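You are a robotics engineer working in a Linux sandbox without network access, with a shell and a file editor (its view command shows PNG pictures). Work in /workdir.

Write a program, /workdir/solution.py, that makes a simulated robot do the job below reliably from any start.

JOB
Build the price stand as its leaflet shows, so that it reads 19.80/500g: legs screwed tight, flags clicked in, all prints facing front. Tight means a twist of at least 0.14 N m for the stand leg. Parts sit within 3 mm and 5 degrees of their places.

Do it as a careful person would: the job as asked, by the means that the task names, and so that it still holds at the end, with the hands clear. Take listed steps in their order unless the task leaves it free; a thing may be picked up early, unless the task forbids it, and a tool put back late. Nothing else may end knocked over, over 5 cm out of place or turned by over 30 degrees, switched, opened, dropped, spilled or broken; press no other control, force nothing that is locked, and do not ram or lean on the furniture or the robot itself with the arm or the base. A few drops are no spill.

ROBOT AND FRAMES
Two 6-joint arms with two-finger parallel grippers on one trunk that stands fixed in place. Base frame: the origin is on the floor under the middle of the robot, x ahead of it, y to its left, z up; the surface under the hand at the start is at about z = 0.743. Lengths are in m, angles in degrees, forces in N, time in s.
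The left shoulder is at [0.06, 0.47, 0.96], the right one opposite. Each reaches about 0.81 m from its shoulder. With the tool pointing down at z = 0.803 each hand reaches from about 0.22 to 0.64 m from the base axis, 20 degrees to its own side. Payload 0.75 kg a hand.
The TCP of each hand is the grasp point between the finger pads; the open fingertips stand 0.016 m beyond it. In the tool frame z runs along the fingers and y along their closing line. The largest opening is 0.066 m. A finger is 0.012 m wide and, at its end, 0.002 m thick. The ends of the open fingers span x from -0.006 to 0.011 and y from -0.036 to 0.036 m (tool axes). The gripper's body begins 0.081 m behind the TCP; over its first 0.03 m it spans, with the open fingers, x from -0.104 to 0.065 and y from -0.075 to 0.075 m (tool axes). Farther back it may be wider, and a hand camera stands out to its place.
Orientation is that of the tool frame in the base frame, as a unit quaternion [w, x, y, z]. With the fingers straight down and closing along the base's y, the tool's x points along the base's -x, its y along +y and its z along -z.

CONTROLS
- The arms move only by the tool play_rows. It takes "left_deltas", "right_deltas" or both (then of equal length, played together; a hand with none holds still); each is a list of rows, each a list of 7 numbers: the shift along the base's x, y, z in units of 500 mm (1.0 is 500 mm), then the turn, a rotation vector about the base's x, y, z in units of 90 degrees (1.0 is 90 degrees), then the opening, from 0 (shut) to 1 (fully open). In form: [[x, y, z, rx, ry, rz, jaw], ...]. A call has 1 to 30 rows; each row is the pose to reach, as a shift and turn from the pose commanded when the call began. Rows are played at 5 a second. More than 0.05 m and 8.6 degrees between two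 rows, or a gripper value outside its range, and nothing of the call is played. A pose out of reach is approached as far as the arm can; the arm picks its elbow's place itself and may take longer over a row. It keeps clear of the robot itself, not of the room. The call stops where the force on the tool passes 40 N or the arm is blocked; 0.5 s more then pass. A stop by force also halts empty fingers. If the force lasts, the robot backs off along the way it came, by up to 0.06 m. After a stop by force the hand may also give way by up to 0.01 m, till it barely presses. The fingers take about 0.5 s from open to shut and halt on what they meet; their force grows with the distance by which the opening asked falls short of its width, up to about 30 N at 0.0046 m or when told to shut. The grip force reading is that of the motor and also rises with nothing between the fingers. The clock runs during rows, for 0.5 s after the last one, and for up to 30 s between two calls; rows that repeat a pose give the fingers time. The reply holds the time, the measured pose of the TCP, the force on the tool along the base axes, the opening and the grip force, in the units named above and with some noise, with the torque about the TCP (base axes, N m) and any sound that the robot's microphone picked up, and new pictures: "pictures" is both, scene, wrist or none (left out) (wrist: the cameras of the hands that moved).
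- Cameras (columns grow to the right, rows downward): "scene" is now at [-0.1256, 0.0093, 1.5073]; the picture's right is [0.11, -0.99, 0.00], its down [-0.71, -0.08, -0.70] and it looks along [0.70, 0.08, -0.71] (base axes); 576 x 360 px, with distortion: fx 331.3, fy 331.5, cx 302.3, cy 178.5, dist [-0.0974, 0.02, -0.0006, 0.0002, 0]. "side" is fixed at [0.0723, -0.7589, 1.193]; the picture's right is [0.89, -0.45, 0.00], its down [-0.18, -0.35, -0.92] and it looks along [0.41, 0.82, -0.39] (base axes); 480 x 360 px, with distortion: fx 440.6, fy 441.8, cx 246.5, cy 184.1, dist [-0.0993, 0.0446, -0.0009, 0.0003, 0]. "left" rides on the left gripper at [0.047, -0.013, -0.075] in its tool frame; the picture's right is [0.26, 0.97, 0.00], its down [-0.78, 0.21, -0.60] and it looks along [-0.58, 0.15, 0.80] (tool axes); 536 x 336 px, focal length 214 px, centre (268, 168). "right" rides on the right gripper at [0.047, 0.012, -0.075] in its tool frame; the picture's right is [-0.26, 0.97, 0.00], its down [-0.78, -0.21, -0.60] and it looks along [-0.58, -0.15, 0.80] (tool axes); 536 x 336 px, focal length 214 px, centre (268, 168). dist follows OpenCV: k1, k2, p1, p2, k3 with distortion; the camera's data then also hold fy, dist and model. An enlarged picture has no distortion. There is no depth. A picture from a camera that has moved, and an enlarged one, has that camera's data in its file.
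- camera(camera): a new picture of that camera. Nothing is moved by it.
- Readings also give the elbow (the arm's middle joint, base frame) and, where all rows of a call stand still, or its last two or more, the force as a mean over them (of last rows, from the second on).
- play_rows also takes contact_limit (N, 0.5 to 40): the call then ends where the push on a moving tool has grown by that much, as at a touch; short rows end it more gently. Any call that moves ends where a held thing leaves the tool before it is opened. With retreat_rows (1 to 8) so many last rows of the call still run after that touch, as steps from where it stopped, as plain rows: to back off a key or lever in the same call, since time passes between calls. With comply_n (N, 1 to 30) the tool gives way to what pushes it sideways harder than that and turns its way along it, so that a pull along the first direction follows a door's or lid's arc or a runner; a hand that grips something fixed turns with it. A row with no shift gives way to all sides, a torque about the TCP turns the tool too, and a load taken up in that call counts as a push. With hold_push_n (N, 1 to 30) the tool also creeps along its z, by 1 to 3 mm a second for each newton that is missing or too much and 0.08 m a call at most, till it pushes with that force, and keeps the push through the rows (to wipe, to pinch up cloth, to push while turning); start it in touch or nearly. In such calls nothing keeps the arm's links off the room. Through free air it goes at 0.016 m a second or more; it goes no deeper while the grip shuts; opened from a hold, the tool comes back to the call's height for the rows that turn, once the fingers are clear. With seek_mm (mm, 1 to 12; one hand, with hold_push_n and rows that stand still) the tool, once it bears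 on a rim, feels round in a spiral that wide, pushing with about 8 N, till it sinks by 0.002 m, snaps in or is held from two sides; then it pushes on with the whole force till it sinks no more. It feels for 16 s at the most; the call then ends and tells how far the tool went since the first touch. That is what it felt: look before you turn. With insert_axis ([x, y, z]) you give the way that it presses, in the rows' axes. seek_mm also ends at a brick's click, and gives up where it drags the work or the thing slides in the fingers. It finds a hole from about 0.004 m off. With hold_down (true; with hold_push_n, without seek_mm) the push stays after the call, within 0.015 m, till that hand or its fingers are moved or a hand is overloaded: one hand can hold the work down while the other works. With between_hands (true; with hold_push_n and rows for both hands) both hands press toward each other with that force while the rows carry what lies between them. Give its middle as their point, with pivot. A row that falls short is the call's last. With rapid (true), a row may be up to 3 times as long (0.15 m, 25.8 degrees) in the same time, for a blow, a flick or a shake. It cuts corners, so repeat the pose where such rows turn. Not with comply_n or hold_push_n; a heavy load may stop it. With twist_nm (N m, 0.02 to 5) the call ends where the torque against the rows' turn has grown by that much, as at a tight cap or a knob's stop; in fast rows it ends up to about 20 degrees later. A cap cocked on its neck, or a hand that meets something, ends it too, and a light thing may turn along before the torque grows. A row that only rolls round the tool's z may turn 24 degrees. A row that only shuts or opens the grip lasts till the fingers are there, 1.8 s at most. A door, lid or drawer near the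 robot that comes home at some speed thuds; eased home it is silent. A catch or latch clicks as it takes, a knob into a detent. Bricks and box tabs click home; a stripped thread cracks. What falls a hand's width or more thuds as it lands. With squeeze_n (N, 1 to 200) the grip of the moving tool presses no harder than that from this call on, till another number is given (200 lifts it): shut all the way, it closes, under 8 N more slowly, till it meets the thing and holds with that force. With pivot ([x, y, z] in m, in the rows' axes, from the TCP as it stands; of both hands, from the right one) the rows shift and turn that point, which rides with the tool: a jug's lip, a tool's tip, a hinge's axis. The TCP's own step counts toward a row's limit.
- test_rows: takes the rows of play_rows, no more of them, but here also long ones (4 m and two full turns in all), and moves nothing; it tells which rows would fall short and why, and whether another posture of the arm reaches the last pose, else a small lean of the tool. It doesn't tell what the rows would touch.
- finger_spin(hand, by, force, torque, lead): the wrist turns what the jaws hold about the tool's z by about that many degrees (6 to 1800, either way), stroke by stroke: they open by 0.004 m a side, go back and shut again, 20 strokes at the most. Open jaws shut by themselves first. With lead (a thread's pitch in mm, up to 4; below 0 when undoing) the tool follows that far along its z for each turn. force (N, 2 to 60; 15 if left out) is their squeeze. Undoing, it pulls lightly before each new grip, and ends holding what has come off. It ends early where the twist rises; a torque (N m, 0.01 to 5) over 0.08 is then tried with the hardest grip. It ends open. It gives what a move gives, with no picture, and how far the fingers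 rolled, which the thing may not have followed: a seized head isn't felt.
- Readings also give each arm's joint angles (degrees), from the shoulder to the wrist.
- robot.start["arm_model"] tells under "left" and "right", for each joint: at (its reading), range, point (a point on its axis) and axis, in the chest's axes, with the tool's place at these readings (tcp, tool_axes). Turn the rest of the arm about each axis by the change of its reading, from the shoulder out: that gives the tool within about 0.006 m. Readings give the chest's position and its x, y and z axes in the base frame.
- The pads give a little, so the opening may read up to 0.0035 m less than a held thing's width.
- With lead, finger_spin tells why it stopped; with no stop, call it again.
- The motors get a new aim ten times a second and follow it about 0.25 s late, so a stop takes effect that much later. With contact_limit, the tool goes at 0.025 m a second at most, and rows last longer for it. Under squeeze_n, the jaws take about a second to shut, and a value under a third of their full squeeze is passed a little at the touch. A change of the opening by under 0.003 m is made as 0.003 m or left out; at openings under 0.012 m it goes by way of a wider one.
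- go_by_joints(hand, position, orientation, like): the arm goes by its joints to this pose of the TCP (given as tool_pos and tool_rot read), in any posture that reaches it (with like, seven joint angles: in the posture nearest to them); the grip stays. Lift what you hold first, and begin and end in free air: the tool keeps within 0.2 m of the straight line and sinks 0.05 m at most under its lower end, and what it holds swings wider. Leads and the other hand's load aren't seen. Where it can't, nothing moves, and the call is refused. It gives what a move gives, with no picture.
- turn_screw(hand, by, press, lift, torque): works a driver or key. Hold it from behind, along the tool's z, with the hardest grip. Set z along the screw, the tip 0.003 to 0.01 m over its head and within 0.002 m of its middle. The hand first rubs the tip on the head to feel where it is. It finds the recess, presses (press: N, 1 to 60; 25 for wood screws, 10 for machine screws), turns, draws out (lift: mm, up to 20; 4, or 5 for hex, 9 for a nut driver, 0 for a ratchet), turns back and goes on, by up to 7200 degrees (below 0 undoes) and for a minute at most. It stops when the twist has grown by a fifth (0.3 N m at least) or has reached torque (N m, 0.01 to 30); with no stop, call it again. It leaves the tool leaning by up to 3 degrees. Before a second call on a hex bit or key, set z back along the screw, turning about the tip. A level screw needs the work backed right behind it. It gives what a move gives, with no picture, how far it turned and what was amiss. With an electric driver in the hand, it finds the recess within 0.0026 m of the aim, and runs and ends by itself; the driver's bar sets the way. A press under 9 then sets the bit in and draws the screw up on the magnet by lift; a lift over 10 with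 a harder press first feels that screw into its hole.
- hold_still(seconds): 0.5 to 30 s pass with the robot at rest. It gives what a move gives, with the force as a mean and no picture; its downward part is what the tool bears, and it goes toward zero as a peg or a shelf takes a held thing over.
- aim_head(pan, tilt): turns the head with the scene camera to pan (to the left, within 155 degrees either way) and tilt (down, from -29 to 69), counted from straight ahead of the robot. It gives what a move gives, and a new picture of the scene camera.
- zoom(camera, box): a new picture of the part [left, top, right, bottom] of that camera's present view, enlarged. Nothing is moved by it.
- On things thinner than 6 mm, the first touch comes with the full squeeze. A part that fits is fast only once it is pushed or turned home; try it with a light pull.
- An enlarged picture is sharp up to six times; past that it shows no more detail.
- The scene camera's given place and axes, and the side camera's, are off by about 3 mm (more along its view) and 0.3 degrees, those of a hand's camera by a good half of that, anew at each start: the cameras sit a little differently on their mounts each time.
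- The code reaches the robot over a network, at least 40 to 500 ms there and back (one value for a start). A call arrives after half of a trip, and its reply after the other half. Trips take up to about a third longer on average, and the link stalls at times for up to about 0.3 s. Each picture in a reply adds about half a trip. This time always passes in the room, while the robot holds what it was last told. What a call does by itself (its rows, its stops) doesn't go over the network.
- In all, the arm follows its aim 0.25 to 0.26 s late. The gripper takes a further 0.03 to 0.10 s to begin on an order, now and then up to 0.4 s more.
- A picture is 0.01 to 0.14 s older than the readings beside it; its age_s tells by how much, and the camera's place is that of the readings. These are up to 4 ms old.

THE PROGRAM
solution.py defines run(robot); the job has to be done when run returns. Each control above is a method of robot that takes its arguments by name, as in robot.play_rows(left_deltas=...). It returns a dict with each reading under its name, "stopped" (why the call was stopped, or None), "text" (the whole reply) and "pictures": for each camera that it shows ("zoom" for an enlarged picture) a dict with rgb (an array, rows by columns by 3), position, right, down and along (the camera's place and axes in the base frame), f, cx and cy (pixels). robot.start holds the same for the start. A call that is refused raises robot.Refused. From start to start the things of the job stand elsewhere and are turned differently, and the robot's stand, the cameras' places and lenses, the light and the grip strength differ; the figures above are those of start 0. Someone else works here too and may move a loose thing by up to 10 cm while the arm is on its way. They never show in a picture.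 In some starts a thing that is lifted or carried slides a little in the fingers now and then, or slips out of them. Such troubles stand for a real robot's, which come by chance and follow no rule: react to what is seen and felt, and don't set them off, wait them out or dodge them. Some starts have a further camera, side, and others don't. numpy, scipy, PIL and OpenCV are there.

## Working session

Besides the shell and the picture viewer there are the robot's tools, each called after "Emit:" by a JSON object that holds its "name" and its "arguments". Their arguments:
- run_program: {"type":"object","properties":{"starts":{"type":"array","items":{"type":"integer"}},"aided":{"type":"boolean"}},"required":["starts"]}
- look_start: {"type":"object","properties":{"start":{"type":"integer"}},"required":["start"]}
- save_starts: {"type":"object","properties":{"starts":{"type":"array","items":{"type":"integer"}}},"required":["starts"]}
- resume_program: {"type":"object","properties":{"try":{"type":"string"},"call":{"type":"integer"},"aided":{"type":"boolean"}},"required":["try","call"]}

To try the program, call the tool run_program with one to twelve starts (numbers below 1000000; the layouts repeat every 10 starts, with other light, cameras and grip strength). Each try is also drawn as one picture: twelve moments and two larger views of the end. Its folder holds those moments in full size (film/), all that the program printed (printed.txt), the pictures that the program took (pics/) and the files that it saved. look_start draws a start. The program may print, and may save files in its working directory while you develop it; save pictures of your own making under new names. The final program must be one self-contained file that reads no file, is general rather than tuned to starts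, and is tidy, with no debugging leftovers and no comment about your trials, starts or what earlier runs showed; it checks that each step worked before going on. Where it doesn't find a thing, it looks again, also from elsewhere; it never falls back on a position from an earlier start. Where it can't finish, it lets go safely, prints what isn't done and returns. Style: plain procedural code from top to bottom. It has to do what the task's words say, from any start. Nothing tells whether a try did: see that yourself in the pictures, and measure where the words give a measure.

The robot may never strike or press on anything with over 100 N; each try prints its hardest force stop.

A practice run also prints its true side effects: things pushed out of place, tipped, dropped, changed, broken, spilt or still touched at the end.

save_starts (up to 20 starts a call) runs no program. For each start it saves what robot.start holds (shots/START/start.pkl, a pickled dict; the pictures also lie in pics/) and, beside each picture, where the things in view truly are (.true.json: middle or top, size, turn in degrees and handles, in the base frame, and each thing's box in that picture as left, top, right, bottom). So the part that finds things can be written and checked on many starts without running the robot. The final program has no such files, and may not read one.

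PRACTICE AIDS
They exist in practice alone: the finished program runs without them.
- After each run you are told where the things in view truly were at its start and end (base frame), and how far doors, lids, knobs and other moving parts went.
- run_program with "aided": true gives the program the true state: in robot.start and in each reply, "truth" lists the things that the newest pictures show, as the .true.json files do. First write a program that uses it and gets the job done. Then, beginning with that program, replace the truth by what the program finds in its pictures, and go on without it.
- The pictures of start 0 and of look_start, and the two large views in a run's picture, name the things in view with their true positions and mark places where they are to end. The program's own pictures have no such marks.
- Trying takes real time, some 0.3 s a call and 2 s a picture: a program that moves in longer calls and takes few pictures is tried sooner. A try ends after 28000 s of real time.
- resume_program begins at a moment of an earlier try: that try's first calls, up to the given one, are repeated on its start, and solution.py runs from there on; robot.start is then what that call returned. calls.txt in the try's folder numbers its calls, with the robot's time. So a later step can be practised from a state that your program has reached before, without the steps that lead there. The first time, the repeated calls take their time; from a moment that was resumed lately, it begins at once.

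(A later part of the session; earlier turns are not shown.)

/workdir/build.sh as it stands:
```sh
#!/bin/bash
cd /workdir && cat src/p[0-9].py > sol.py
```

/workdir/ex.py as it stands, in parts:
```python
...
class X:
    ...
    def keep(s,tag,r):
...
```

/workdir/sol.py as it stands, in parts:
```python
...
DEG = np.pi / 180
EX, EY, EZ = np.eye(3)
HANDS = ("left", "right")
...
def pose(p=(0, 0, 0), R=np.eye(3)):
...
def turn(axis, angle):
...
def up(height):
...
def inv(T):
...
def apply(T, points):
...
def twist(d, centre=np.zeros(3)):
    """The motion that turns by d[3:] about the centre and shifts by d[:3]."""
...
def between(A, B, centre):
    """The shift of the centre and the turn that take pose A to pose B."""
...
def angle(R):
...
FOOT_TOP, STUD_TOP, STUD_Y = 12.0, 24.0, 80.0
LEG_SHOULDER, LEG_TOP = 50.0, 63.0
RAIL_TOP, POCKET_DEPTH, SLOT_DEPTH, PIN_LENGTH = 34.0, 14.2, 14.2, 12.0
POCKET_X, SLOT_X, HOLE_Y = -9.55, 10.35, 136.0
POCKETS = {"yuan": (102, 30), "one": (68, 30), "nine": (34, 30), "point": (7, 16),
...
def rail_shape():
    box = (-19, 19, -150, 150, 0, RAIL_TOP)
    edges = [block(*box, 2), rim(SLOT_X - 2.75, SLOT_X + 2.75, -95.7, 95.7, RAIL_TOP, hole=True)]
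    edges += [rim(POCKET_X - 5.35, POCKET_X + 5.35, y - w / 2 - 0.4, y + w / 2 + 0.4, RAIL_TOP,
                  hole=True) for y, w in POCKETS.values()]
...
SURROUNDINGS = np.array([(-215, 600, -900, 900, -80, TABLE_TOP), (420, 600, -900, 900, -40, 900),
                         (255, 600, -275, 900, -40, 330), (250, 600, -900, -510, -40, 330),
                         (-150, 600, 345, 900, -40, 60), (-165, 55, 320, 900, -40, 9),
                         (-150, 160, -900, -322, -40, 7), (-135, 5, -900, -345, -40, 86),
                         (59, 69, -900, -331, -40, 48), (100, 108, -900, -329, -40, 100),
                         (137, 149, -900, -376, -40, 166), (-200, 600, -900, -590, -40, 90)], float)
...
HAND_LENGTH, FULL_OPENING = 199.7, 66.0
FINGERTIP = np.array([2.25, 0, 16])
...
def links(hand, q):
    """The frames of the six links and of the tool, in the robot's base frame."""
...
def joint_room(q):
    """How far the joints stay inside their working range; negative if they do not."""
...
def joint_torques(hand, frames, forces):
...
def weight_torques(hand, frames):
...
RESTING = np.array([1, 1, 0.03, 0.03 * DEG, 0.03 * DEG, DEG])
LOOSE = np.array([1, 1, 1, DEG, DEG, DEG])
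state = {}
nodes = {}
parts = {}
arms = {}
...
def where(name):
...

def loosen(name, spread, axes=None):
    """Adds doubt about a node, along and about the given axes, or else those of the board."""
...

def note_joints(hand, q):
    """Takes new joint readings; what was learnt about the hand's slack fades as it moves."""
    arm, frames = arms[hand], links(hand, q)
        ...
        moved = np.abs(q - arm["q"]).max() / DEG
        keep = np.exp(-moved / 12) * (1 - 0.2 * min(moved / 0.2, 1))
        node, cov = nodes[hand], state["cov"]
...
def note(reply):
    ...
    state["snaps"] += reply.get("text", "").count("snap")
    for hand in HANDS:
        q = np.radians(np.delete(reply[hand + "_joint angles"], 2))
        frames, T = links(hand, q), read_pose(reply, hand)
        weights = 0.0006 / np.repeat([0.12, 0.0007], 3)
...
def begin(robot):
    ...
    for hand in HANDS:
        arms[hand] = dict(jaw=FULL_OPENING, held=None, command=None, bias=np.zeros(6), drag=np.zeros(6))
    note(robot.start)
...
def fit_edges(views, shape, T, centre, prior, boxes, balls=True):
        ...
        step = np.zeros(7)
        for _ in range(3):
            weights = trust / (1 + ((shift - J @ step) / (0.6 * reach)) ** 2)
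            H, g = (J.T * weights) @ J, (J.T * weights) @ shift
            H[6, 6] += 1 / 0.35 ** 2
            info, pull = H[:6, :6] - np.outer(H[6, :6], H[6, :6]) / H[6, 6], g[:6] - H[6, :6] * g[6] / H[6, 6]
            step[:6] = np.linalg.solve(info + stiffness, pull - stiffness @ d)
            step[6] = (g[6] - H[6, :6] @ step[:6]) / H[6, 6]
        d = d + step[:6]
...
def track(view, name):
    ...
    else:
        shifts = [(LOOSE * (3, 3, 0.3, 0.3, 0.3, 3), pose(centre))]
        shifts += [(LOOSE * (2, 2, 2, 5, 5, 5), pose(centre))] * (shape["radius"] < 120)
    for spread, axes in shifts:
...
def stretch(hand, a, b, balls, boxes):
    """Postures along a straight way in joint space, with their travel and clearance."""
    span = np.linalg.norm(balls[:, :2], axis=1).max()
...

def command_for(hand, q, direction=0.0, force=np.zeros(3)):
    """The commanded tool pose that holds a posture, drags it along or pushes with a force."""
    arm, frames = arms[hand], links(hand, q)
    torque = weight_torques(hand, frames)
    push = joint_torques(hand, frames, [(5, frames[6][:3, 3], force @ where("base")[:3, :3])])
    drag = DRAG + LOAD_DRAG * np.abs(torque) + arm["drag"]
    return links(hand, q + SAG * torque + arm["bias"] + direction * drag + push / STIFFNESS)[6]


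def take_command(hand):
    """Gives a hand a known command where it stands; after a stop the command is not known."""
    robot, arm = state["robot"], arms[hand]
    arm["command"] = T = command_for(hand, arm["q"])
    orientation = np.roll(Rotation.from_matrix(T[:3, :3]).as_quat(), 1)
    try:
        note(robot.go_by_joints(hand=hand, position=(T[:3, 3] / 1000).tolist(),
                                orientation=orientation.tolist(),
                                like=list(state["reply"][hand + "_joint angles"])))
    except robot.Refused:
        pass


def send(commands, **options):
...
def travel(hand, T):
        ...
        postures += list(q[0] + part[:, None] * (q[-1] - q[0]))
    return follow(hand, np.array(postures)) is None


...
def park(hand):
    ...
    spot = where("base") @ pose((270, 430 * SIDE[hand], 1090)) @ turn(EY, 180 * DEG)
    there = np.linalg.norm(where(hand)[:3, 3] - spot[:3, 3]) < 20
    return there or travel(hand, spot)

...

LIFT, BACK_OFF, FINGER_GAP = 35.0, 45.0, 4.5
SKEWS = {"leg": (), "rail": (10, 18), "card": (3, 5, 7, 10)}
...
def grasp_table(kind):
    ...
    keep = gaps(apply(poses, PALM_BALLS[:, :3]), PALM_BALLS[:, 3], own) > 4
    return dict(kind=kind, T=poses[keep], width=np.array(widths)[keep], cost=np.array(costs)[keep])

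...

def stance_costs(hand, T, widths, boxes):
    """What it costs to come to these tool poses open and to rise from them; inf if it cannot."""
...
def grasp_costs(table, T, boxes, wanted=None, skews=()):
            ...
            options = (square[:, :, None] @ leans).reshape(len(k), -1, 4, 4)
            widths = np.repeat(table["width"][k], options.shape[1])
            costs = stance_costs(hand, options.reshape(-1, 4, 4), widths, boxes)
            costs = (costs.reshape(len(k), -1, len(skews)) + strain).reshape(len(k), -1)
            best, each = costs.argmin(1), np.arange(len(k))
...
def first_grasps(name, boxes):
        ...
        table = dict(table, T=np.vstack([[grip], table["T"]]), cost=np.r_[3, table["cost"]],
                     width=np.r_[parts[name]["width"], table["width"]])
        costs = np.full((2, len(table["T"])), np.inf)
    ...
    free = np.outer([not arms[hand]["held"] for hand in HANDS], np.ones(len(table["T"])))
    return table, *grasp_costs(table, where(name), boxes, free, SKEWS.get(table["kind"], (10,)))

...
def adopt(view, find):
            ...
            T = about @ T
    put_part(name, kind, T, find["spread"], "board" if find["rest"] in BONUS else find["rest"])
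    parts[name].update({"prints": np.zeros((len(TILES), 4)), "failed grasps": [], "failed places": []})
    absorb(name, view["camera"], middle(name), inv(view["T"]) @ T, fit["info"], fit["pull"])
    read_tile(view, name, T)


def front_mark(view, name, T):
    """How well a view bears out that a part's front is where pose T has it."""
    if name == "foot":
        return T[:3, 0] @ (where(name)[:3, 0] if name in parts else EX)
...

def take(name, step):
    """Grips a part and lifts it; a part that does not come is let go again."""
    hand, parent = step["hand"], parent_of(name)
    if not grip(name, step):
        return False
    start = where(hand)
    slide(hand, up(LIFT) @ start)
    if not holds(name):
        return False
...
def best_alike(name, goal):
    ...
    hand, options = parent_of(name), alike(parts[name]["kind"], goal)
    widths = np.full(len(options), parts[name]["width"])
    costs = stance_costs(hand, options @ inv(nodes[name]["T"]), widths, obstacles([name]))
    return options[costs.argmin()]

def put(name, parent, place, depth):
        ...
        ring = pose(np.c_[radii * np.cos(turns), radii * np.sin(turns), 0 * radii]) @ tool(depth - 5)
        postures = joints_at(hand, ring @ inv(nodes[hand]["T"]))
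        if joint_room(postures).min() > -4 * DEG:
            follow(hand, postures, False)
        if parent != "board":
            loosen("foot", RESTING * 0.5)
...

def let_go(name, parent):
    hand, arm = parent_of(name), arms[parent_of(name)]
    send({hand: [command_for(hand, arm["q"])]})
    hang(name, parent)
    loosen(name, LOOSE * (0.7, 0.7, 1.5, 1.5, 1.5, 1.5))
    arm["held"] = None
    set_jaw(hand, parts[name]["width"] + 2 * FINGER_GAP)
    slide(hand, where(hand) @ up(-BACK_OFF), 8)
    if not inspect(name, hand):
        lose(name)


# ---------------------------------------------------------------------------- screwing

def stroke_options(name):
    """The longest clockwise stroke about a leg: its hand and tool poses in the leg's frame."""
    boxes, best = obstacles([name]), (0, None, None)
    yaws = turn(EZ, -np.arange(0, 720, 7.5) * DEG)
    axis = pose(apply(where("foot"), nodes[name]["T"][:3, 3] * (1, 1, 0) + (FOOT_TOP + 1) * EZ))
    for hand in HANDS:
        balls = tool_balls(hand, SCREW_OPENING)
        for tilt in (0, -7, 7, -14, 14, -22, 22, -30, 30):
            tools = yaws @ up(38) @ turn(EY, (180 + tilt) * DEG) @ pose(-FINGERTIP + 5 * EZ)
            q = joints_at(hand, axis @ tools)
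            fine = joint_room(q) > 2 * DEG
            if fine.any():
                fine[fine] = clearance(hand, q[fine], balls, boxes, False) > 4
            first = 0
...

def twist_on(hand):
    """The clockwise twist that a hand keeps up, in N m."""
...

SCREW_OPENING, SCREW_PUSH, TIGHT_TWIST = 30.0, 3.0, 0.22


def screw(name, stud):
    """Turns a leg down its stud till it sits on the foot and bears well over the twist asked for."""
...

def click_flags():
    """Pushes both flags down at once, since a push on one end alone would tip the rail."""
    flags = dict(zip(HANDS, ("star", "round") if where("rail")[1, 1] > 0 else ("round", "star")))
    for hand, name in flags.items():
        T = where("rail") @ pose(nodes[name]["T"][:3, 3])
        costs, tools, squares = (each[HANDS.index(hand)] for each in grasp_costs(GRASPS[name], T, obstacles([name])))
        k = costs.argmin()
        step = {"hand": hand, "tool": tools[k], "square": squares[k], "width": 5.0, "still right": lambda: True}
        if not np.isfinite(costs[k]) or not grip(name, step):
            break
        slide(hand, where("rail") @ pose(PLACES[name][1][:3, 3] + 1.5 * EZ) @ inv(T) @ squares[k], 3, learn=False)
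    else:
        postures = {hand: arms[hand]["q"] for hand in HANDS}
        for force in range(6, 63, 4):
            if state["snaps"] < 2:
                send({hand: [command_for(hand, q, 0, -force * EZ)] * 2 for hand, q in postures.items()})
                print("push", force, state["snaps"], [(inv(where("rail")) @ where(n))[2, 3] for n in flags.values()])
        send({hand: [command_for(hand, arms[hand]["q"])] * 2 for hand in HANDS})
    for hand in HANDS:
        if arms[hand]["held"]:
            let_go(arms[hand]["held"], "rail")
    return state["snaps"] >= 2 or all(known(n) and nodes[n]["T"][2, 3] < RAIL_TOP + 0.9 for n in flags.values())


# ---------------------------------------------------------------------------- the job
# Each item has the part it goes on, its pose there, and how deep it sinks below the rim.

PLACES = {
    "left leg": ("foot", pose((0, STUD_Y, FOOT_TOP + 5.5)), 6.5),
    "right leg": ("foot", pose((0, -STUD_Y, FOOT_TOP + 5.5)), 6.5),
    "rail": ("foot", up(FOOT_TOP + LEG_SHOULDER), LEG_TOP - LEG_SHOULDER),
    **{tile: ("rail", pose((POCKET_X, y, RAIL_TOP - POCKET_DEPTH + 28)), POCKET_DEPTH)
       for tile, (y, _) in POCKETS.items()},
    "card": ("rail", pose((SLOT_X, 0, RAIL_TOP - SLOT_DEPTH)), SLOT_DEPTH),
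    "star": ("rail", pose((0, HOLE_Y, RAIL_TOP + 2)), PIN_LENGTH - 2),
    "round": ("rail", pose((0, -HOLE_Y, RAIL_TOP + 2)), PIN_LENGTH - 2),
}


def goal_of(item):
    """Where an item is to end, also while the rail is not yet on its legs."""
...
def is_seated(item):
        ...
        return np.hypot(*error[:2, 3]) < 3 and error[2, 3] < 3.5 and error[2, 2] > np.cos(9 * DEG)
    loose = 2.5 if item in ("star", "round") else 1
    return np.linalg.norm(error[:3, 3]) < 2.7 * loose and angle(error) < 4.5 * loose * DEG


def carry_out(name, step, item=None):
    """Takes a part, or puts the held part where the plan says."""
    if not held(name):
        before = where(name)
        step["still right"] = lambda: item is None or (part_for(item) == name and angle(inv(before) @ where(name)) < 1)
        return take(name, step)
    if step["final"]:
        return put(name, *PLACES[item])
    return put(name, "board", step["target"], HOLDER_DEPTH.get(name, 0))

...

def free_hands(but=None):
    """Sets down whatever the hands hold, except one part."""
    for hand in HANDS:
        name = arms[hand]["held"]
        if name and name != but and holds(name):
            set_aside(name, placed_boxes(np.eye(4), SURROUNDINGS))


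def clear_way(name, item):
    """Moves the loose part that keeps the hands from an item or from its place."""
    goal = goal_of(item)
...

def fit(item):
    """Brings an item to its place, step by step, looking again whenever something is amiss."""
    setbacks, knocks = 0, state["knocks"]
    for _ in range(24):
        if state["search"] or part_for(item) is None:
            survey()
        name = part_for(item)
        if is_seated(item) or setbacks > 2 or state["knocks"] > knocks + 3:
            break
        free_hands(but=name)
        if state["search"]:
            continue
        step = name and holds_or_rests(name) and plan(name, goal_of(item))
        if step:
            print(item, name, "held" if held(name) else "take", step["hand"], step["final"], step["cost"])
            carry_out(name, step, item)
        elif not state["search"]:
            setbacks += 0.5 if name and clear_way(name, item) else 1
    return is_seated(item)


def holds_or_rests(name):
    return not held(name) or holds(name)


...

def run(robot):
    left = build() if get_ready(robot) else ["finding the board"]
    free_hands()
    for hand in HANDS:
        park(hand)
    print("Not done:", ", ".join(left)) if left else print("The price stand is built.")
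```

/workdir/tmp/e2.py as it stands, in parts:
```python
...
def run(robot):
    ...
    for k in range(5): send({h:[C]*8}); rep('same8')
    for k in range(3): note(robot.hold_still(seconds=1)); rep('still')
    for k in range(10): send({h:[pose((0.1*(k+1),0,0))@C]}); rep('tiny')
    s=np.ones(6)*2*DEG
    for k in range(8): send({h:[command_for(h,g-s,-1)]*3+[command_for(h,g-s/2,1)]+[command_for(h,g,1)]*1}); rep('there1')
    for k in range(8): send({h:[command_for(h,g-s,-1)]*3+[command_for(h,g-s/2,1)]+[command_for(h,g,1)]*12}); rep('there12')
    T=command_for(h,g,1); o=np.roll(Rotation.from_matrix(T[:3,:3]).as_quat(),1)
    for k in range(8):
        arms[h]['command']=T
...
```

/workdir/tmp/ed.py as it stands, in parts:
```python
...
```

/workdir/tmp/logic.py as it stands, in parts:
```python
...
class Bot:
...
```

```bash
cd /workdir && for s in 100 102 107 109; do echo == $s; grep -E "stroke|part foot|PROGRESS (left|right|ready)|torque grew" runs/020_start$s/log.txt | grep -vE " 0$" | head -24 | cut -c1-120; done
```

```text
== 100
PROGRESS ready True 93.3
   part foot board [-25.   -0.1   0.9   0.1   0.2   0.1]  
   TEXT 175 stopped in row 13 (left hand): the torque grew by the amount asked; the commanded pose is now the measured o
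>> 182 leg 0 stroke 32 33 16.50 13.86 0.28
PROGRESS left leg True 310.7
   part foot board [-24.6   0.2   0.2  -0.1   0.1  -0.1]  
   TEXT 279 stopped in row 13 (right hand): the torque grew by the amount asked; the commanded pose is now the measured 
>> 286 leg 1 stroke 32 33 16.50 13.20 0.28
PROGRESS right leg True 498.2
   part foot board [-25.4   0.1   0.2  -0.    0.   -0.6]  
   part foot board [-25.4   0.1   0.7  -0.   -0.4  -0.5]  
   part foot board [-25.4   0.1   0.7   0.   -0.4  -0.5]  
   part foot board [-25.4   0.1   0.7   0.   -0.4  -0.5]  
== 102
PROGRESS ready True 58.2
   part foot board [-24.9  -0.2   0.6   0.1   0.3   0. ]  
   TEXT 164 stopped in row 6 (left hand): the torque grew by the amount asked; the commanded pose is now the measured on
>> 171 leg 1 stroke 6 33 16.40 13.03 0.31
PROGRESS left leg True 290.4
   part foot board [-24.7  -0.4   0.1  -0.1   0.1   0. ]  
   TEXT 269 stopped in row 5 (right hand): the torque grew by the amount asked; the commanded pose is now the measured o
>> 282 leg 0 stroke 6 33 16.70 12.38 0.22
   TEXT 289 stopped in row 3 (right hand): the torque grew by the amount asked; the commanded pose is now the measured o
>> 302 leg 0 stroke 4 33 16.40 12.26 0.20
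   TEXT 309 stopped in row 3 (right hand): the torque grew by the amount asked; the commanded pose is now the measured o
>> 322 leg 0 stroke 3 33 16.70 12.23 0.19
   TEXT 329 stopped in row 3 (right hand): the torque grew by the amount asked; the commanded pose is now the measured o
>> 342 leg 0 stroke 3 33 16.50 12.18 0.16
   TEXT 349 stopped in row 3 (right hand): the torque grew by the amount asked; the commanded pose is now the measured o
>> 362 leg 0 stroke 3 33 16.70 12.10 0.23
PROGRESS right leg True 581.1
   part foot board [-25.2   0.4   0.3   0.   -0.2  -1.1]  
   part foot board [-25.6  -0.1   0.9  -0.   -0.6  -1. ]  
   part foot board [-25.5  -0.1   1.   -0.   -0.8  -1. ]  
   part foot board [-25.6  -0.1   1.1  -0.   -1.   -1. ]  
   part foot board [-25.5  -0.1   1.1   0.   -1.   -0.9]  
   part foot board [-25.5  -0.    1.1  -0.   -1.   -1. ]  
   part foot board [-25.4   0.    1.2  -0.1  -1.3  -1. ]  
== 107
PROGRESS ready True 99.7
   part foot board [-25.3  -0.    1.3   0.3   0.2   0.2]  
   TEXT 175 stopped in row 15 (left hand): the torque grew by the amount asked; the commanded pose is now the measured o
>> 179 leg 0 stroke 14 21 16.60 12.63 0.31
   TEXT 188 stopped in row 3 (left hand): the torque grew by the amount asked; the commanded pose is now the measured on
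>> 195 leg 0 stroke 2 21 16.30 13.64 0.28
PROGRESS left leg True 391.4
   part foot board [-24.7   1.2   0.2  -0.5  -0.   -0.4]  
   TEXT 323 stopped in row 4 (right hand): the torque grew by the amount asked; the commanded pose is now the measured o
>> 333 leg 1 stroke 4 33 16.30 12.56 0.35
PROGRESS right leg True 680.7
   part foot board [-24.6   0.9   0.   -0.1   0.1  -0.7]  
   part foot board [-24.6   0.7   0.1  -0.3   0.1  -0.7]  
   part foot board [-24.4   0.6   0.2  -0.3  -0.1  -0.8]  
   part foot board [-24.5   0.5   0.3  -0.3  -0.2  -0.7]  
   part foot board [-24.7   0.3   1.   -0.2  -1.   -0.6]  
   part foot board [-24.6   0.2   1.1  -0.2  -1.1  -0.6]  
   part foot board [-24.2   0.4   0.4  -0.   -0.1  -1. ]  
   part foot board [-24.6   0.4   0.7   0.1  -0.2  -0.8]  
   part foot board [-24.5   0.3   0.5  -0.1  -0.3  -0.8]  
   part foot board [-24.6   0.3   0.5  -0.1  -0.2  -0.8]  
   part foot board [-24.7   0.4   0.5  -0.1  -0.2  -0.7]  
   part foot board [-24.7   0.4   0.5  -0.1  -0.1  -0.7]  
   part foot board [-24.7   0.3   0.5  -0.1  -0.1  -0.7]  
== 109
PROGRESS ready True 61.1
   part foot board [-25.1  -0.2   0.8   0.    0.2  -0. ]  
   TEXT 139 stopped in row 3 (left hand): the torque grew by the amount asked; the commanded pose is now the measured on
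>> 143 leg 0 stroke 1 33 16.40 12.51 0.38
PROGRESS left leg True 272.5
   part foot board [-25.2  -0.1   0.3  -0.1   0.1   0.1]  
   TEXT 266 stopped in row 10 (left hand): the torque grew by the amount asked; the commanded pose is now the measured o
>> 276 leg 1 stroke 10 24 16.40 13.74 0.27
PROGRESS right leg True 499.1
   part foot board [-28.    1.1   0.2   0.    0.1  -1.1]  
   part foot board [-28.    0.9   0.9  -0.   -0.5  -1.1]  
   part foot board [-27.9   0.9   0.9  -0.1  -0.6  -1.1]  
   part foot board [-28.    1.3   0.9  -0.1  -0.6  -1. ]  
   part foot board [-27.9   1.2   0.8  -0.1  -0.6  -1. ]  
   part foot board [-28.1   0.4  -0.1   0.1  -0.3  -1.2]  
   part foot board [-28.    0.5  -0.1   0.1  -0.2  -1.1]  
   part foot board [-28.    0.8   0.1   0.2  -0.3  -1.1]  
   part foot board [-27.9   0.8   0.6   0.2  -0.7  -1.1]  
   part foot board [-27.8   1.1   0.5   0.2  -0.5  -1.1]  
   part foot board [-27.8   0.9   0.5   0.2  -0.5  -1. ]  
   part foot board [-27.8   1.3   0.5   0.1  -0.5  -0.9]  
   part foot board [-27.8   1.    0.6   0.1  -0.6  -1. ]  
   part foot board [-27.8   1.    0.6   0.1  -0.6  -1. ]  
```

```bash
cd /workdir && cp -r src tmp/src_ctx5 && cd tmp && cat > c1.py <<'E'
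from ed import *
# geometry
rep('p1','POCKET_X, SLOT_X, HOLE_Y = -9.55, 10.35, 136.0','POCKET_X, SLOT_X, HOLE_Y = -9.0, 11.0, 136.0')
rep('p1','SLOT_X - 2.75, SLOT_X + 2.75','SLOT_X - 3.1, SLOT_X + 3.1')
rep('p1','POCKET_X - 5.35, POCKET_X + 5.35','POCKET_X - 5.7, POCKET_X + 5.7')
# moving
rep('p2','arms[hand] = dict(jaw=FULL_OPENING, held=None, command=None, bias=np.zeros(6), drag=np.zeros(6))',
 'arms[hand] = dict(jaw=FULL_OPENING, held=None, command=None, aim=None, trim=np.zeros(6))')
rep('p2',"what was learnt about the hand's slack fades as it moves","what was learnt about their noise fades as the hand moves")
rep('p2','SLACK','READING_NOISE',0)
rep('p2','keep = np.exp(-moved / 12) * (1 - 0.2 * min(moved / 0.2, 1))','keep = np.exp(-moved / 5) * (1 - 0.2 * min(moved / 0.2, 1))')
func('p3','command_for','''
def command_for(hand, q, direction=0.0, force=np.zeros(3)):
    """The commanded tool pose that holds a posture, drags it along or pushes with a force."""
    frames = links(hand, q)
    torque = weight_torques(hand, frames)
    push = joint_torques(hand, frames, [(5, frames[6][:3, 3], force @ where("base")[:3, :3])])
    drag = DRAG + LOAD_DRAG * np.abs(torque)
    return links(hand, q + SAG * torque + direction * drag + push / STIFFNESS)[6]


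def stance(hand):
    """The posture that a hand was last sent to, or after a touch the one that it reads."""
    return arms[hand]["q"] if arms[hand]["aim"] is None else arms[hand]["aim"]


def commands_along(hand, postures, force=np.zeros(3)):
    direction, commands = np.zeros(6), []
    for before, q in zip([stance(hand), *postures], postures):
        direction = np.clip(direction + (q - before) / (0.05 * DEG), -1, 1)
        commands.append(command_for(hand, q, direction, force))
    return commands
''')
rep('p3','''arm["command"] = T = command_for(hand, arm["q"])''','''arm["command"] = T = command_for(hand, stance(hand))''')
rep('p3','''            for hand in HANDS:
                arms[hand]["command"] = None
''','''            for hand in HANDS:
                arms[hand].update(command=None, aim=None)
''')
func('p3','follow','''
def follow(hand, postures, free=True):
    """Goes through postures, one a row, and comes to rest. Free means that nothing is touched."""
    commands = commands_along(hand, postures)
    stopped = send({hand: commands + commands[-1:] * 3 + [command_for(hand, postures[-1])]})
    arms[hand]["aim"] = postures[-1] if free and not stopped else None
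    return not stopped
''')
rep('p3','''    return follow(hand, np.array(postures)) is None
''','''    arm["trim"] = np.zeros(6)
    return follow(hand, np.array(postures))
''')
func('p3','straight','''
def trimmed(hand, T):
    """The postures to send a hand to, so that it truly comes to these poses."""
    return joints_at(hand, twist(arms[hand]["trim"], T[..., :3, 3]) @ T)
''')
func('p3','slide','''
def slide(hand, T, pace=6.0, free=True):
    """Moves a hand straight to a pose, allowing for how far it has fallen short of late."""
    arm, here, start = arms[hand], where(hand), tool_at(hand, stance(hand))
    if arm["aim"] is not None:
        miss = np.clip(between(here, start, here[:3, 3]), -6 * LOOSE, 6 * LOOSE)
        arm["trim"] = 0.4 * arm["trim"] + 0.6 * miss
    d = between(start, twist(arm["trim"], T[:3, 3]) @ T, start[:3, 3])
    count = int(max(np.linalg.norm(d[:3]), np.linalg.norm(d[3:]) / (0.8 * DEG)) / pace) + 1
    postures = joints_at(hand, twist(np.linspace(0, d, count + 1)[1:], start[:3, 3]) @ start)
    return joint_room(postures).min() > -5 * DEG and follow(hand, postures, free)


def miss_of(hand, T):
    return np.linalg.norm(where(hand)[:3, 3] - T[:3, 3])
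''')
func('p3','set_jaw','''
def set_jaw(hand, opening):
    arms[hand]["jaw"] = float(np.clip(opening, 0, FULL_OPENING))
    send({hand: [command_for(hand, stance(hand))] * 3})
''')
rep('p3','''    there = np.linalg.norm(where(hand)[:3, 3] - spot[:3, 3]) < 20
    return there or travel(hand, spot)''','''    return miss_of(hand, spot) < 20 or travel(hand, spot)''')
E
python3 c1.py; grep -n "learn\|\"bias\"\|\"drag\"\|straight(" ../src/*.py
```

```text
../src/p2.py:132:    """Takes new joint readings; what was learnt about their noise fades as the hand moves."""
../src/p6.py:193:        slide(hand, start, learn=False)
../src/p6.py:242:        slide(hand, tool(max(depth - 7, -3)), 2.5, learn=False)
../src/p6.py:259:        slide(hand, tool(-4), 3, learn=False)
../src/p6.py:386:        slide(hand, where("rail") @ pose(PLACES[name][1][:3, 3] + 1.5 * EZ) @ inv(T) @ squares[k], 3, learn=False)
```

```bash
cd /workdir/tmp && cat > c2.py <<'E'
from ed import *
func('p3','slide','''
def slide(hand, T, pace=6.0, free=True, hop=0.0):
    """Moves a hand straight to a pose, allowing for how far it has fallen short of late.
    With a hop it rises on the way, so that it arrives from above."""
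    arm, here, start = arms[hand], where(hand), tool_at(hand, stance(hand))
    if arm["aim"] is not None:
        miss = np.clip(between(here, start, here[:3, 3]), -6 * LOOSE, 6 * LOOSE)
        arm["trim"] = 0.4 * arm["trim"] + 0.6 * miss
    d = between(start, twist(arm["trim"], T[:3, 3]) @ T, start[:3, 3])
    length = max(np.linalg.norm(d[:3]), np.linalg.norm(d[3:]) / (0.8 * DEG)) + 4 * hop
    share = np.linspace(0, 1, int(length / pace) + 2)[1:]
    way = up(hop * np.sin(np.pi * share)) @ twist(np.outer(share, d), start[:3, 3]) @ start
    postures = joints_at(hand, way)
    return joint_room(postures).min() > -5 * DEG and follow(hand, postures, free)
''')
# tracking: standing parts rock about their lower end
rep('p2','''def loosen(name, spread, axes=None):''','''def heel(name):
    """The axes of a part at its lower end, about which it rocks when it stands."""
    return where(name) @ up(shape_of(name)["corners"][0, 2])


def loosen(name, spread, axes=None):''')
rep('p2','''        shifts = [(LOOSE * (3, 3, 0.3, 0.3, 0.3, 3), pose(centre))]
''','''        shifts = [(ROCKING, heel(name))] * (name == "card" or parent_of(name) == "rail")
        shifts += [(LOOSE * (3, 3, 0.3, 0.3, 0.3, 3), pose(centre))]
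''')
rep('p2','''LOOSE = np.array([1, 1, 1, DEG, DEG, DEG])
''','''LOOSE = np.array([1, 1, 1, DEG, DEG, DEG])
ROCKING = LOOSE * (0.3, 0.3, 0.3, 0.7, 3, 0.3)
SEATED = LOOSE * (0.4, 0.4, 0.2, 0.1, 0.1, 0.25)
''')
rep('p5','''    put_part(name, kind, T, find["spread"], "board" if find["rest"] in BONUS else find["rest"])
    parts[name].update({"prints": np.zeros((len(TILES), 4)), "failed grasps": [], "failed places": []})
    absorb(name, view["camera"], middle(name), inv(view["T"]) @ T, fit["info"], fit["pull"])
''','''    put_part(name, kind, T, find["spread"], "board" if find["rest"] in BONUS else find["rest"])
    parts[name].update({"prints": np.zeros((len(TILES), 4)), "failed grasps": [], "failed places": []})
    absorb(name, view["camera"], middle(name), inv(view["T"]) @ T, fit["info"], fit["pull"])
    if kind == "foot":
        flat = pose(T[:3, 3] * (1, 1, 0)) @ turn(EZ, np.arctan2(T[1, 0], T[0, 0]))
        pin_down(name, flat, SEATED * (99, 99, 0.5, 0.3, 0.3, 99))
    elif find["rest"] == "foot" and kind == "rail":
        pin_down(name, up(FOOT_TOP + LEG_SHOULDER) @ turn(EZ, np.pi * (nodes[name]["T"][0, 0] < 0)), SEATED)
''')
rep('p2','''def note_joints(hand, q):''','''def pin_down(name, T, spread):
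    """Takes in that a part must have this pose on what it sits on."""
    absorb(name, parent_of(name), middle(name), T, np.diag(spread ** -2.0))


def note_joints(hand, q):''')
# planning slack
rep('p4','''    return dict(kind=kind, T=poses[keep], width=np.array(widths)[keep], cost=np.array(costs)[keep])''',
'''    return dict(kind=kind, T=poses[keep], width=np.array(widths)[keep], cost=np.array(costs)[keep],
                leeway=np.zeros(keep.sum()))''')
func('p4','stance_costs','''
def stance_costs(hand, T, widths, leeway, boxes):
    """What it costs to come to these tool poses open and to rise from them; inf if it cannot.
    The leeway, in mm and degrees, is how far a pose may eat into the margins."""
    cost = np.full(len(T), np.inf)
    k = np.flatnonzero(T[:, 2, 2] < 0.2 + DEG * leeway)
    if len(k) == 0:
        return cost
    q = joints_at(hand, np.stack([T[k], T[k] @ up(-BACK_OFF / 3), T[k] @ up(-BACK_OFF),
                                  up(LIFT) @ T[k]]))
    room = joint_room(q).min(0)
    fine = (room > -DEG * leeway[k]) & (np.nan_to_num(np.ptp(q, axis=0).max(1), nan=9) < 40 * DEG)
    k, q, room = k[fine], q[:, fine], room[fine]
    for width in np.unique(widths[k]):
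        balls = tool_balls(hand, min(width + 2 * FINGER_GAP, FULL_OPENING))
        i = np.flatnonzero(widths[k] == width)
        gap = np.full(len(i), 30.0)
        for stage in q:
            if len(i):
                gap = np.minimum(gap, clearance(hand, stage[i], balls, boxes, False))
                i, gap = (each[gap > 0.3 - leeway[k[i]]] for each in (i.copy(), gap.copy())) if False else (i[gap > 0.3 - leeway[k[i]]], gap[gap > 0.3 - leeway[k[i]]])
        tilt = np.arccos(np.clip(-T[k[i], 2, 2], -1, 1))
        cost[k[i]] = (3 * np.maximum(1 - gap / 7, 0) ** 2 + (tilt / (70 * DEG)) ** 2
                      + 1.5 * np.maximum(1 - room[i] / (20 * DEG), 0) ** 2)
    return cost
'''.replace('''                i, gap = (each[gap > 0.3 - leeway[k[i]]] for each in (i.copy(), gap.copy())) if False else (i[gap > 0.3 - leeway[k[i]]], gap[gap > 0.3 - leeway[k[i]]])
''','''                fine = gap > 0.3 - leeway[k[i]]
                i, gap = i[fine], gap[fine]
'''))
rep('p4','''            widths = np.repeat(table["width"][k], options.shape[1])
            costs = stance_costs(hand, options.reshape(-1, 4, 4), widths, boxes)
''','''            widths, leeway = (np.repeat(table[key][k], options.shape[1]) for key in ("width", "leeway"))
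            costs = stance_costs(hand, options.reshape(-1, 4, 4), widths, leeway, boxes)
''')
rep('p4','''                     width=np.r_[parts[name]["width"], table["width"]])''','''                     width=np.r_[parts[name]["width"], table["width"]],
                     leeway=np.r_[HELD_LEEWAY, table["leeway"]])''')
rep('p4','LIFT, BACK_OFF, FINGER_GAP = 35.0, 45.0, 4.5','LIFT, BACK_OFF, FINGER_GAP, HELD_LEEWAY = 35.0, 45.0, 4.5, 2.5')
rep('p4','''    return table, *grasp_costs(table, where(name), boxes, free, SKEWS.get(table["kind"], (10,)))''',
'''    sunk = overlap(table["kind"], where(name), solids([name])) > 4
    skews = SKEWS.get(table["kind"], (3, 6) if sunk else (5, 10))
    return table, *grasp_costs(table, where(name), boxes, free, skews)''')
# taking
func('p6','grip','''
def shut_on(name, hand, width, grasp, square):
    """Shuts the fingers. A part that they meet swings from the grasp's angle to the square one."""
    arm, shift = arms[hand], (inv(where(hand)) @ where(name) @ grasp)[:3, 3] * (1, 0, 1)
    set_jaw(hand, 0)
    if not max(width - 4.5, 1.5) < arm["opening"] < width + 6:
        set_jaw(hand, width + 2 * FINGER_GAP + 4)
        lose(name)
        return False
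    put_part(name, parts[name]["kind"], where(hand) @ pose(shift) @ inv(square),
             LOOSE * (1.5, 0.6, 1.5, 2, 4, 2), hand, where(hand) @ pose(FINGERTIP))
    parts[name].update({"width": width, "taken at": where(hand)})
    arm.update(held=name, aim=None)
    return True


def grip(name, step, still_right=lambda: True):
    """Brings a hand's fingers round a part, looking on the way, and shuts them on it."""
    hand, arm, start = step["hand"], arms[step["hand"]], where(name)
    grasp, square = inv(start) @ step["tool"], inv(start) @ step["square"]
    parts[name]["failed grasps"].append((hand, step["tool"]))
    make_room(hand)
    arm["jaw"] = min(step["width"] + 2 * FINGER_GAP, FULL_OPENING)
    if not travel(hand, step["tool"] @ up(-BACK_OFF)) or not all_in_place():
        return False
    for k in range(4):
        if not inspect(name, hand):
            lose(name)
        if not known(name) or not still_right() or angle(inv(start) @ where(name)) > 1:
            break
        tool, balls = where(name) @ grasp, tool_balls(hand, arm["jaw"])
        way = joints_at(hand, tool @ up(-np.array([0.0, 8, 16, 30])))
        if joint_room(way).min() < -3 * DEG or clearance(hand, way, balls, obstacles([name]), False).min() < -1.5:
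            break
        if k == 3 or (k == 2 and miss_of(hand, tool) < 1.4):
            if shut_on(name, hand, step["width"], grasp, square):
                return True
            break
        if not slide(hand, tool @ up(-16.0 * (k == 0))):
            break
    slide(hand, step["tool"] @ up(-BACK_OFF), 8)
    return False
''')
rep('p6','''def take(name, step):''','''def take(name, step, still_right):''')
rep('p6','''    if not grip(name, step):
        return False
    start = where(hand)
    slide(hand, up(LIFT) @ start)
''','''    if not grip(name, step, still_right):
        return False
    start = where(hand)
    slide(hand, up(LIFT) @ start)
''')
rep('p6','slide(hand, start, learn=False)','slide(hand, start, free=False)')
rep('p6','''    widths = np.full(len(options), parts[name]["width"])
    costs = stance_costs(hand, options @ inv(nodes[name]["T"]), widths, obstacles([name]))
''','''    widths, leeway = np.outer((parts[name]["width"], HELD_LEEWAY), np.ones(len(options)))
    costs = stance_costs(hand, options @ inv(nodes[name]["T"]), widths, leeway, obstacles([name]))
''')
rep('p6','''        for _ in range(3):
            if not slide(hand, tool(depth + 3)) or not watch():
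                return False
            if np.hypot(*offset()[:2]) < (0.9 if depth else 3):
                break
        slide(hand, tool(max(depth - 7, -3)), 2.5, learn=False)
''','''        for k in range(3):
            if not slide(hand, tool(depth + 3), 5, hop=5 * (k + attempt > 0)) or not watch():
                return False
            if np.hypot(*offset()[:2]) < (0.9 if depth else 3):
                break
        slide(hand, tool(max(depth - 7, -2)), 2.5, free=False)
''')
rep('p6','''        postures = joints_at(hand, ring @ inv(nodes[hand]["T"]))
        if joint_room(postures).min() > -4 * DEG:
            follow(hand, postures, False)
''','''        postures = trimmed(hand, ring)
        if joint_room(postures).min() > -4 * DEG:
            follow(hand, postures, free=False)
''')
rep('p6','slide(hand, tool(-4), 3, learn=False)','slide(hand, tool(-3), 3, free=False)')
func('p6','let_go','''
def let_go(name, parent):
    """Stops pushing, opens the fingers and backs off; then looks whether the part has stayed."""
    hand, arm = parent_of(name), arms[parent_of(name)]
    send({hand: [command_for(hand, stance(hand))]})
    hang(name, parent)
    loosen(name, LOOSE * (0.6, 0.6, 1.5, 1.2, 1.2, 1.5))
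    loosen(name, ROCKING * 0.7, heel(name))
    arm["held"] = None
    set_jaw(hand, parts[name]["width"] + 2 * FINGER_GAP + 12 * (name == "card"))
    slide(hand, where(hand) @ up(-BACK_OFF), 8)
    if not inspect(name, hand):
        lose(name)


def put_back(name):
    """For want of a better place, lets a part go where it was taken, or else right below."""
    hand, tool = parent_of(name), parts[name]["taken at"]
    make_room(hand)
    if not travel(hand, up(LIFT) @ tool):
        ends, others = corners(name), [other for other in parts if other != name and not held(other)]
        points = np.vstack([ends, (ends[:, None] + ends).reshape(-1, 3) / 2])
        tool = up((terrain(points, others) - points[:, 2]).max()) @ where(hand)
    if holds(name):
        slide(hand, tool, 4, free=False)
        let_go(name, "board")
''')
# screwing
func('p6','stroke_options','''
def stroke_options(name, axis, hold):
    """The longest clockwise stroke about a leg: its hand and tool poses about the leg's axis."""
    boxes, best = obstacles([name]), (0, None, None)
    yaws = turn(EZ, -np.arange(0, 720, hold["step"]) * DEG)
    for hand in HANDS:
        balls = tool_balls(hand, hold["width"] + SCREW_GAP)
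        for tilt in (0, -7, 7, -14, 14, -22, 22, -30, 30):
            tools = yaws @ up(hold["height"]) @ turn(EY, (180 + tilt) * DEG) @ pose(-FINGERTIP + 5 * EZ)
            q = joints_at(hand, axis @ tools)
            fine = joint_room(q) > 2 * DEG
            if fine.any():
                fine[fine] = clearance(hand, q[fine], balls, boxes, False) > 2.5
            first = 0
            for k in range(1, len(q)):
                if not (fine[k] and fine[k - 1] and np.abs(q[k] - q[k - 1]).max() < 15 * DEG):
                    first = k
                worth = min(k - first, 32) / (1 + abs(tilt) / 12)
                if worth > best[0] and k - first > 8:
                    best = (worth, hand, tools[first:k + 1])
    return best[1:]
''')
func('p6','stroke','''
def stroke(hand, tools, **options):
    """Turns a hand through these poses while it pushes down. Tells whether it was stopped."""
    postures = trimmed(hand, tools)
    if joint_room(postures).min() < -4 * DEG:
        return True
    commands = commands_along(hand, postures, -SCREW_PUSH * EZ)
    arms[hand]["aim"] = None
    return bool(send({hand: commands + commands[-1:]}, **options))
''')
func('p6','twist_on','''
def tighten(hand, axis):
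    """Turns on by small steps. Returns the greatest twist that the hand has kept up, in N m."""
    most = 0
    for _ in range(5):
        stroke(hand, (axis @ turn(EZ, -3.5 * DEG) @ inv(axis) @ where(hand))[None])
        replies = [note(state["robot"].hold_still(seconds=0.5)) for _ in range(2)]
        moment = np.mean([reply[hand + "_moment"] for reply in replies], 0)
        most = max(most, -moment @ links(hand, arms[hand]["q"])[6][:3, 2])
        print("twist", most)
        if most > TIGHT_TWIST + 0.02:
            break
    return most
''')
rep('p6','''SCREW_OPENING, SCREW_PUSH, TIGHT_TWIST = 30.0, 3.0, 0.22


''','')
rep('p6','''# ---------------------------------------------------------------------------- screwing

''','''# ---------------------------------------------------------------------------- screwing
# The twist that is read includes the wrist's own friction, so it has to lie well over the
# 0.14 N m asked for. A leg is run down by its shaft; its wide flange lets the fingers twist harder.

TIGHT_TWIST, SCREW_PUSH, SCREW_GAP = 0.24, 4.0, 12.0
SHAFT, FLANGE = dict(height=38, width=18, step=7.5), dict(height=11, width=28, step=2.5)


''')
func('p6','screw','''
def wind(name, stud, hold):
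    """Turns a leg, stroke by stroke, till it sits on the foot. Returns the twist that it bore."""
    def axis():
        return pose(apply(where("foot"), (0, stud, FOOT_TOP + 1)))

    hand, tools = stroke_options(name, axis(), hold)
    if hand is None:
        return 0
    arm, opening, turned, most, seated = arms[hand], hold["width"] + SCREW_GAP, 0, 0, False
    make_room(hand)
    arm["jaw"] = opening
    if not travel(hand, axis() @ tools[0] @ up(-BACK_OFF)) or not all_in_place():
        return 0
    if inspect(name, hand):
        slide(hand, axis() @ tools[0] @ up(-16))
    while not seated and turned < 2200:
        if not inspect(name, hand):
            lose(name)
        if not known(name) or not slide(hand, axis() @ tools[0]):
            break
        set_jaw(hand, 0)
        if not -5 < arm["opening"] - hold["width"] < 3:
            set_jaw(hand, opening)
            lose(name)
            break
        stopped = stroke(hand, axis() @ tools[1:], twist_nm=0.09)
        most = tighten(hand, axis()) if stopped else 0
        k = angle(inv(axis() @ tools) @ where(hand)).argmin()
        turned += max(k * hold["step"], 150)
        set_jaw(hand, opening)
        loosen(name, LOOSE * (0.1, 0.1, 1.2, 0.3, 0.3, 0))
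        loosen("foot", RESTING * 1.5)
        if stopped:
            inspect(name, hand)
        height = nodes[name]["T"][2, 3] - FOOT_TOP
        print(name, "stroke", k, len(tools), arm["opening"], height, most)
        seated = most > 0.11 and height < 2.2
        postures = trimmed(hand, axis() @ tools[k::-1])
        if not seated and (joint_room(postures).min() < -4 * DEG or not follow(hand, postures)):
            break
    slide(hand, where(hand) @ up(-BACK_OFF - 15), 8)
    return most * seated


def screw(name, stud):
    return any(known(name) and wind(name, stud, hold) > TIGHT_TWIST for hold in (SHAFT, FLANGE, FLANGE))
''')
func('p6','click_flags','''
def click_flags():
    """Pushes both flags down at once, since a push on one end alone would tip the rail."""
    flags = dict(zip(HANDS, ("star", "round") if where("rail")[1, 1] > 0 else ("round", "star")))
    for h, (hand, name) in enumerate(flags.items()):
        upright = pose((0, PLACES[name][1][1, 3], nodes[name]["T"][2, 3]))
        costs, tools, _ = grasp_costs(GRASPS[name], where("rail") @ upright, obstacles([name]))
        tool = tools[h, costs[h].argmin()]
        grasp = inv(where("rail") @ upright) @ tool
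        step = dict(hand=hand, tool=where(name) @ grasp, square=where(name) @ grasp, width=5.0)
        if not np.isfinite(costs[h].min()) or not grip(name, step):
            break
        slide(hand, where("rail") @ upright @ inv(nodes[name]["T"]), 3, free=False)
    else:
        postures = {hand: arms[hand]["q"] for hand in HANDS}
        for force in range(6, 63, 4):
            if state["snaps"] < 2 or force < 20:
                send({hand: [command_for(hand, q, 0, -force * EZ)] * 2 for hand, q in postures.items()})
                print("push", force, state["snaps"], [(inv(where("rail")) @ where(n))[2, 3] for n in flags.values()])
        send({hand: [command_for(hand, arms[hand]["q"])] * 2 for hand in HANDS})
    for hand in HANDS:
        if arms[hand]["held"]:
            let_go(arms[hand]["held"], "rail")
    return state["snaps"] >= 2


# ---------------------------------------------------------------------------- standing the card upright

def card_lean():
    """How far the card's middle is off the middle of its slot."""
    return abs(apply(inv(where("rail")), middle("card"))[0] - SLOT_X)


def straighten_card():
    """The card can lean in its slot. Fingers that nearly shut round its top stand it upright."""
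    place = PLACES["card"][1]
    costs, tools, _ = grasp_costs(GRASPS["card"], where("rail") @ place, obstacles(["card"]))
    h, k = np.unravel_index(costs.argmin(), costs.shape)
    hand, grasp = HANDS[h], inv(where("rail")) @ tools[h, k]
    make_room(hand)
    arms[hand]["jaw"] = 32.0
    if not np.isfinite(costs[h, k]) or not travel(hand, tools[h, k] @ up(-BACK_OFF)):
        return
    if all(inspect("card", hand) and slide(hand, where("rail") @ grasp @ up(-back)) for back in (22, 0)):
        for opening in (16, 11, 6.5, 16, 32):
            set_jaw(hand, opening)
        loosen("card", ROCKING, heel("card"))
    slide(hand, where("rail") @ grasp @ up(-BACK_OFF), 8)
''')
# job
rep('p7','''    loose = 2.5 if item in ("star", "round") else 1
''','''    loose = {"star": 2.5, "round": 2.5, "card": 1.25}.get(item, 1)
''')
func('p7','carry_out','''
def carry_out(name, step, item=None):
    """Takes a part, or puts the held part where the plan says."""
    if not held(name):
        return take(name, step, lambda: item is None or part_for(item) == name)
    if step["final"]:
        return put(name, *PLACES[item])
    return put(name, "board", step["target"], HOLDER_DEPTH.get(name, 0))
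''')
func('p7','free_hands','''
def free_hands(but=None):
    """Sets down whatever the hands hold, except one part."""
    for hand in HANDS:
        name = arms[hand]["held"]
        if name and name != but and holds(name):
            set_aside(name, placed_boxes(np.eye(4), SURROUNDINGS))
            if held(name):
                put_back(name)
''')
func('p7','fit','''
def fit(item):
    """Brings an item to its place, step by step, looking again whenever something is amiss."""
    setbacks, knocks = 0, state["knocks"]
    for _ in range(30):
        if state["search"] or part_for(item) is None:
            survey()
        name = part_for(item)
        if is_seated(item) or setbacks > 2 or state["knocks"] > knocks + 4:
            break
        free_hands(but=name)
        if state["search"] or (held(name) and not holds(name)):
            continue
        step = name and plan(name, goal_of(item))
        if step:
            print(item, name, "held" if held(name) else "take", step["hand"], step["final"], step["cost"])
            carry_out(name, step, item)
        elif held(name):
            put_back(name)
            setbacks += 0.5
        else:
            setbacks += 0.5 if name and clear_way(name, item) else 1
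    return is_seated(item)
''')
func('p7','holds_or_rests','')
func('p7','build','''
def look_over_stand():
    """Looks at each part on the rail with the hands out of the way, and marks those that are gone."""
    for hand in HANDS:
        park(hand)
    all_in_place()
    for name in [name for name in parts if parent_of(name) == "rail"]:
        if look("scene", round_about(middle(name), shape_of(name)["radius"] + 12), 5, name).get(name, 1) < 0.5:
            lose(name)


def build():
    """Does the leaflet's steps in their order, and goes over them again till the stand is right.
    Returns what is not done."""
    items = list(PLACES)
    for k, item in enumerate(items[:2]):
        done = fit_leg(item)
        state["progress"](item, done)
        if not done:
            return items[k:]
    clear_rail_room()
    for _ in range(5):
        for k, item in list(enumerate(items))[2:]:
            if not is_seated(item):
                state["snaps"] = min(state["snaps"], {"star": 0, "round": 1}.get(item, 2))
                done = fit(item)
                state["progress"](item, done)
                if not done:
                    return items[k:]
                if item == "rail":
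                    pin_down("rail", PLACES["rail"][1], SEATED)
        if state["snaps"] < 2:
            click_flags()
            state["progress"]("click", state["snaps"])
        look_over_stand()
        if is_seated("card") and card_lean() > 1.6:
            straighten_card()
            look_over_stand()
            state["progress"]("straight", card_lean())
        left = [item for item in items[2:] if not is_seated(item)]
        left += ["clicking the flags in"] * (state["snaps"] < 2)
        left += ["standing the card upright"] * (is_seated("card") and card_lean() > 1.6)
        if not left:
            break
    return left
''')
func('p7','run','''
def run(robot):
    left = ["everything, as the work board was not found"]
    if get_ready(robot):
        left = build()
    free_hands()
    for hand in HANDS:
        park(hand)
    print("Not done: " + ", ".join(left) if left else "The price stand is built.")
''')
E
python3 c2.py; cd ..; ./build.sh; python3 -m pyflakes sol.py 2>&1 | head; grep -n "Refused" sol.py
```

```text
python3.13: No module named pyflakes
1069:    except robot.Refused:
```

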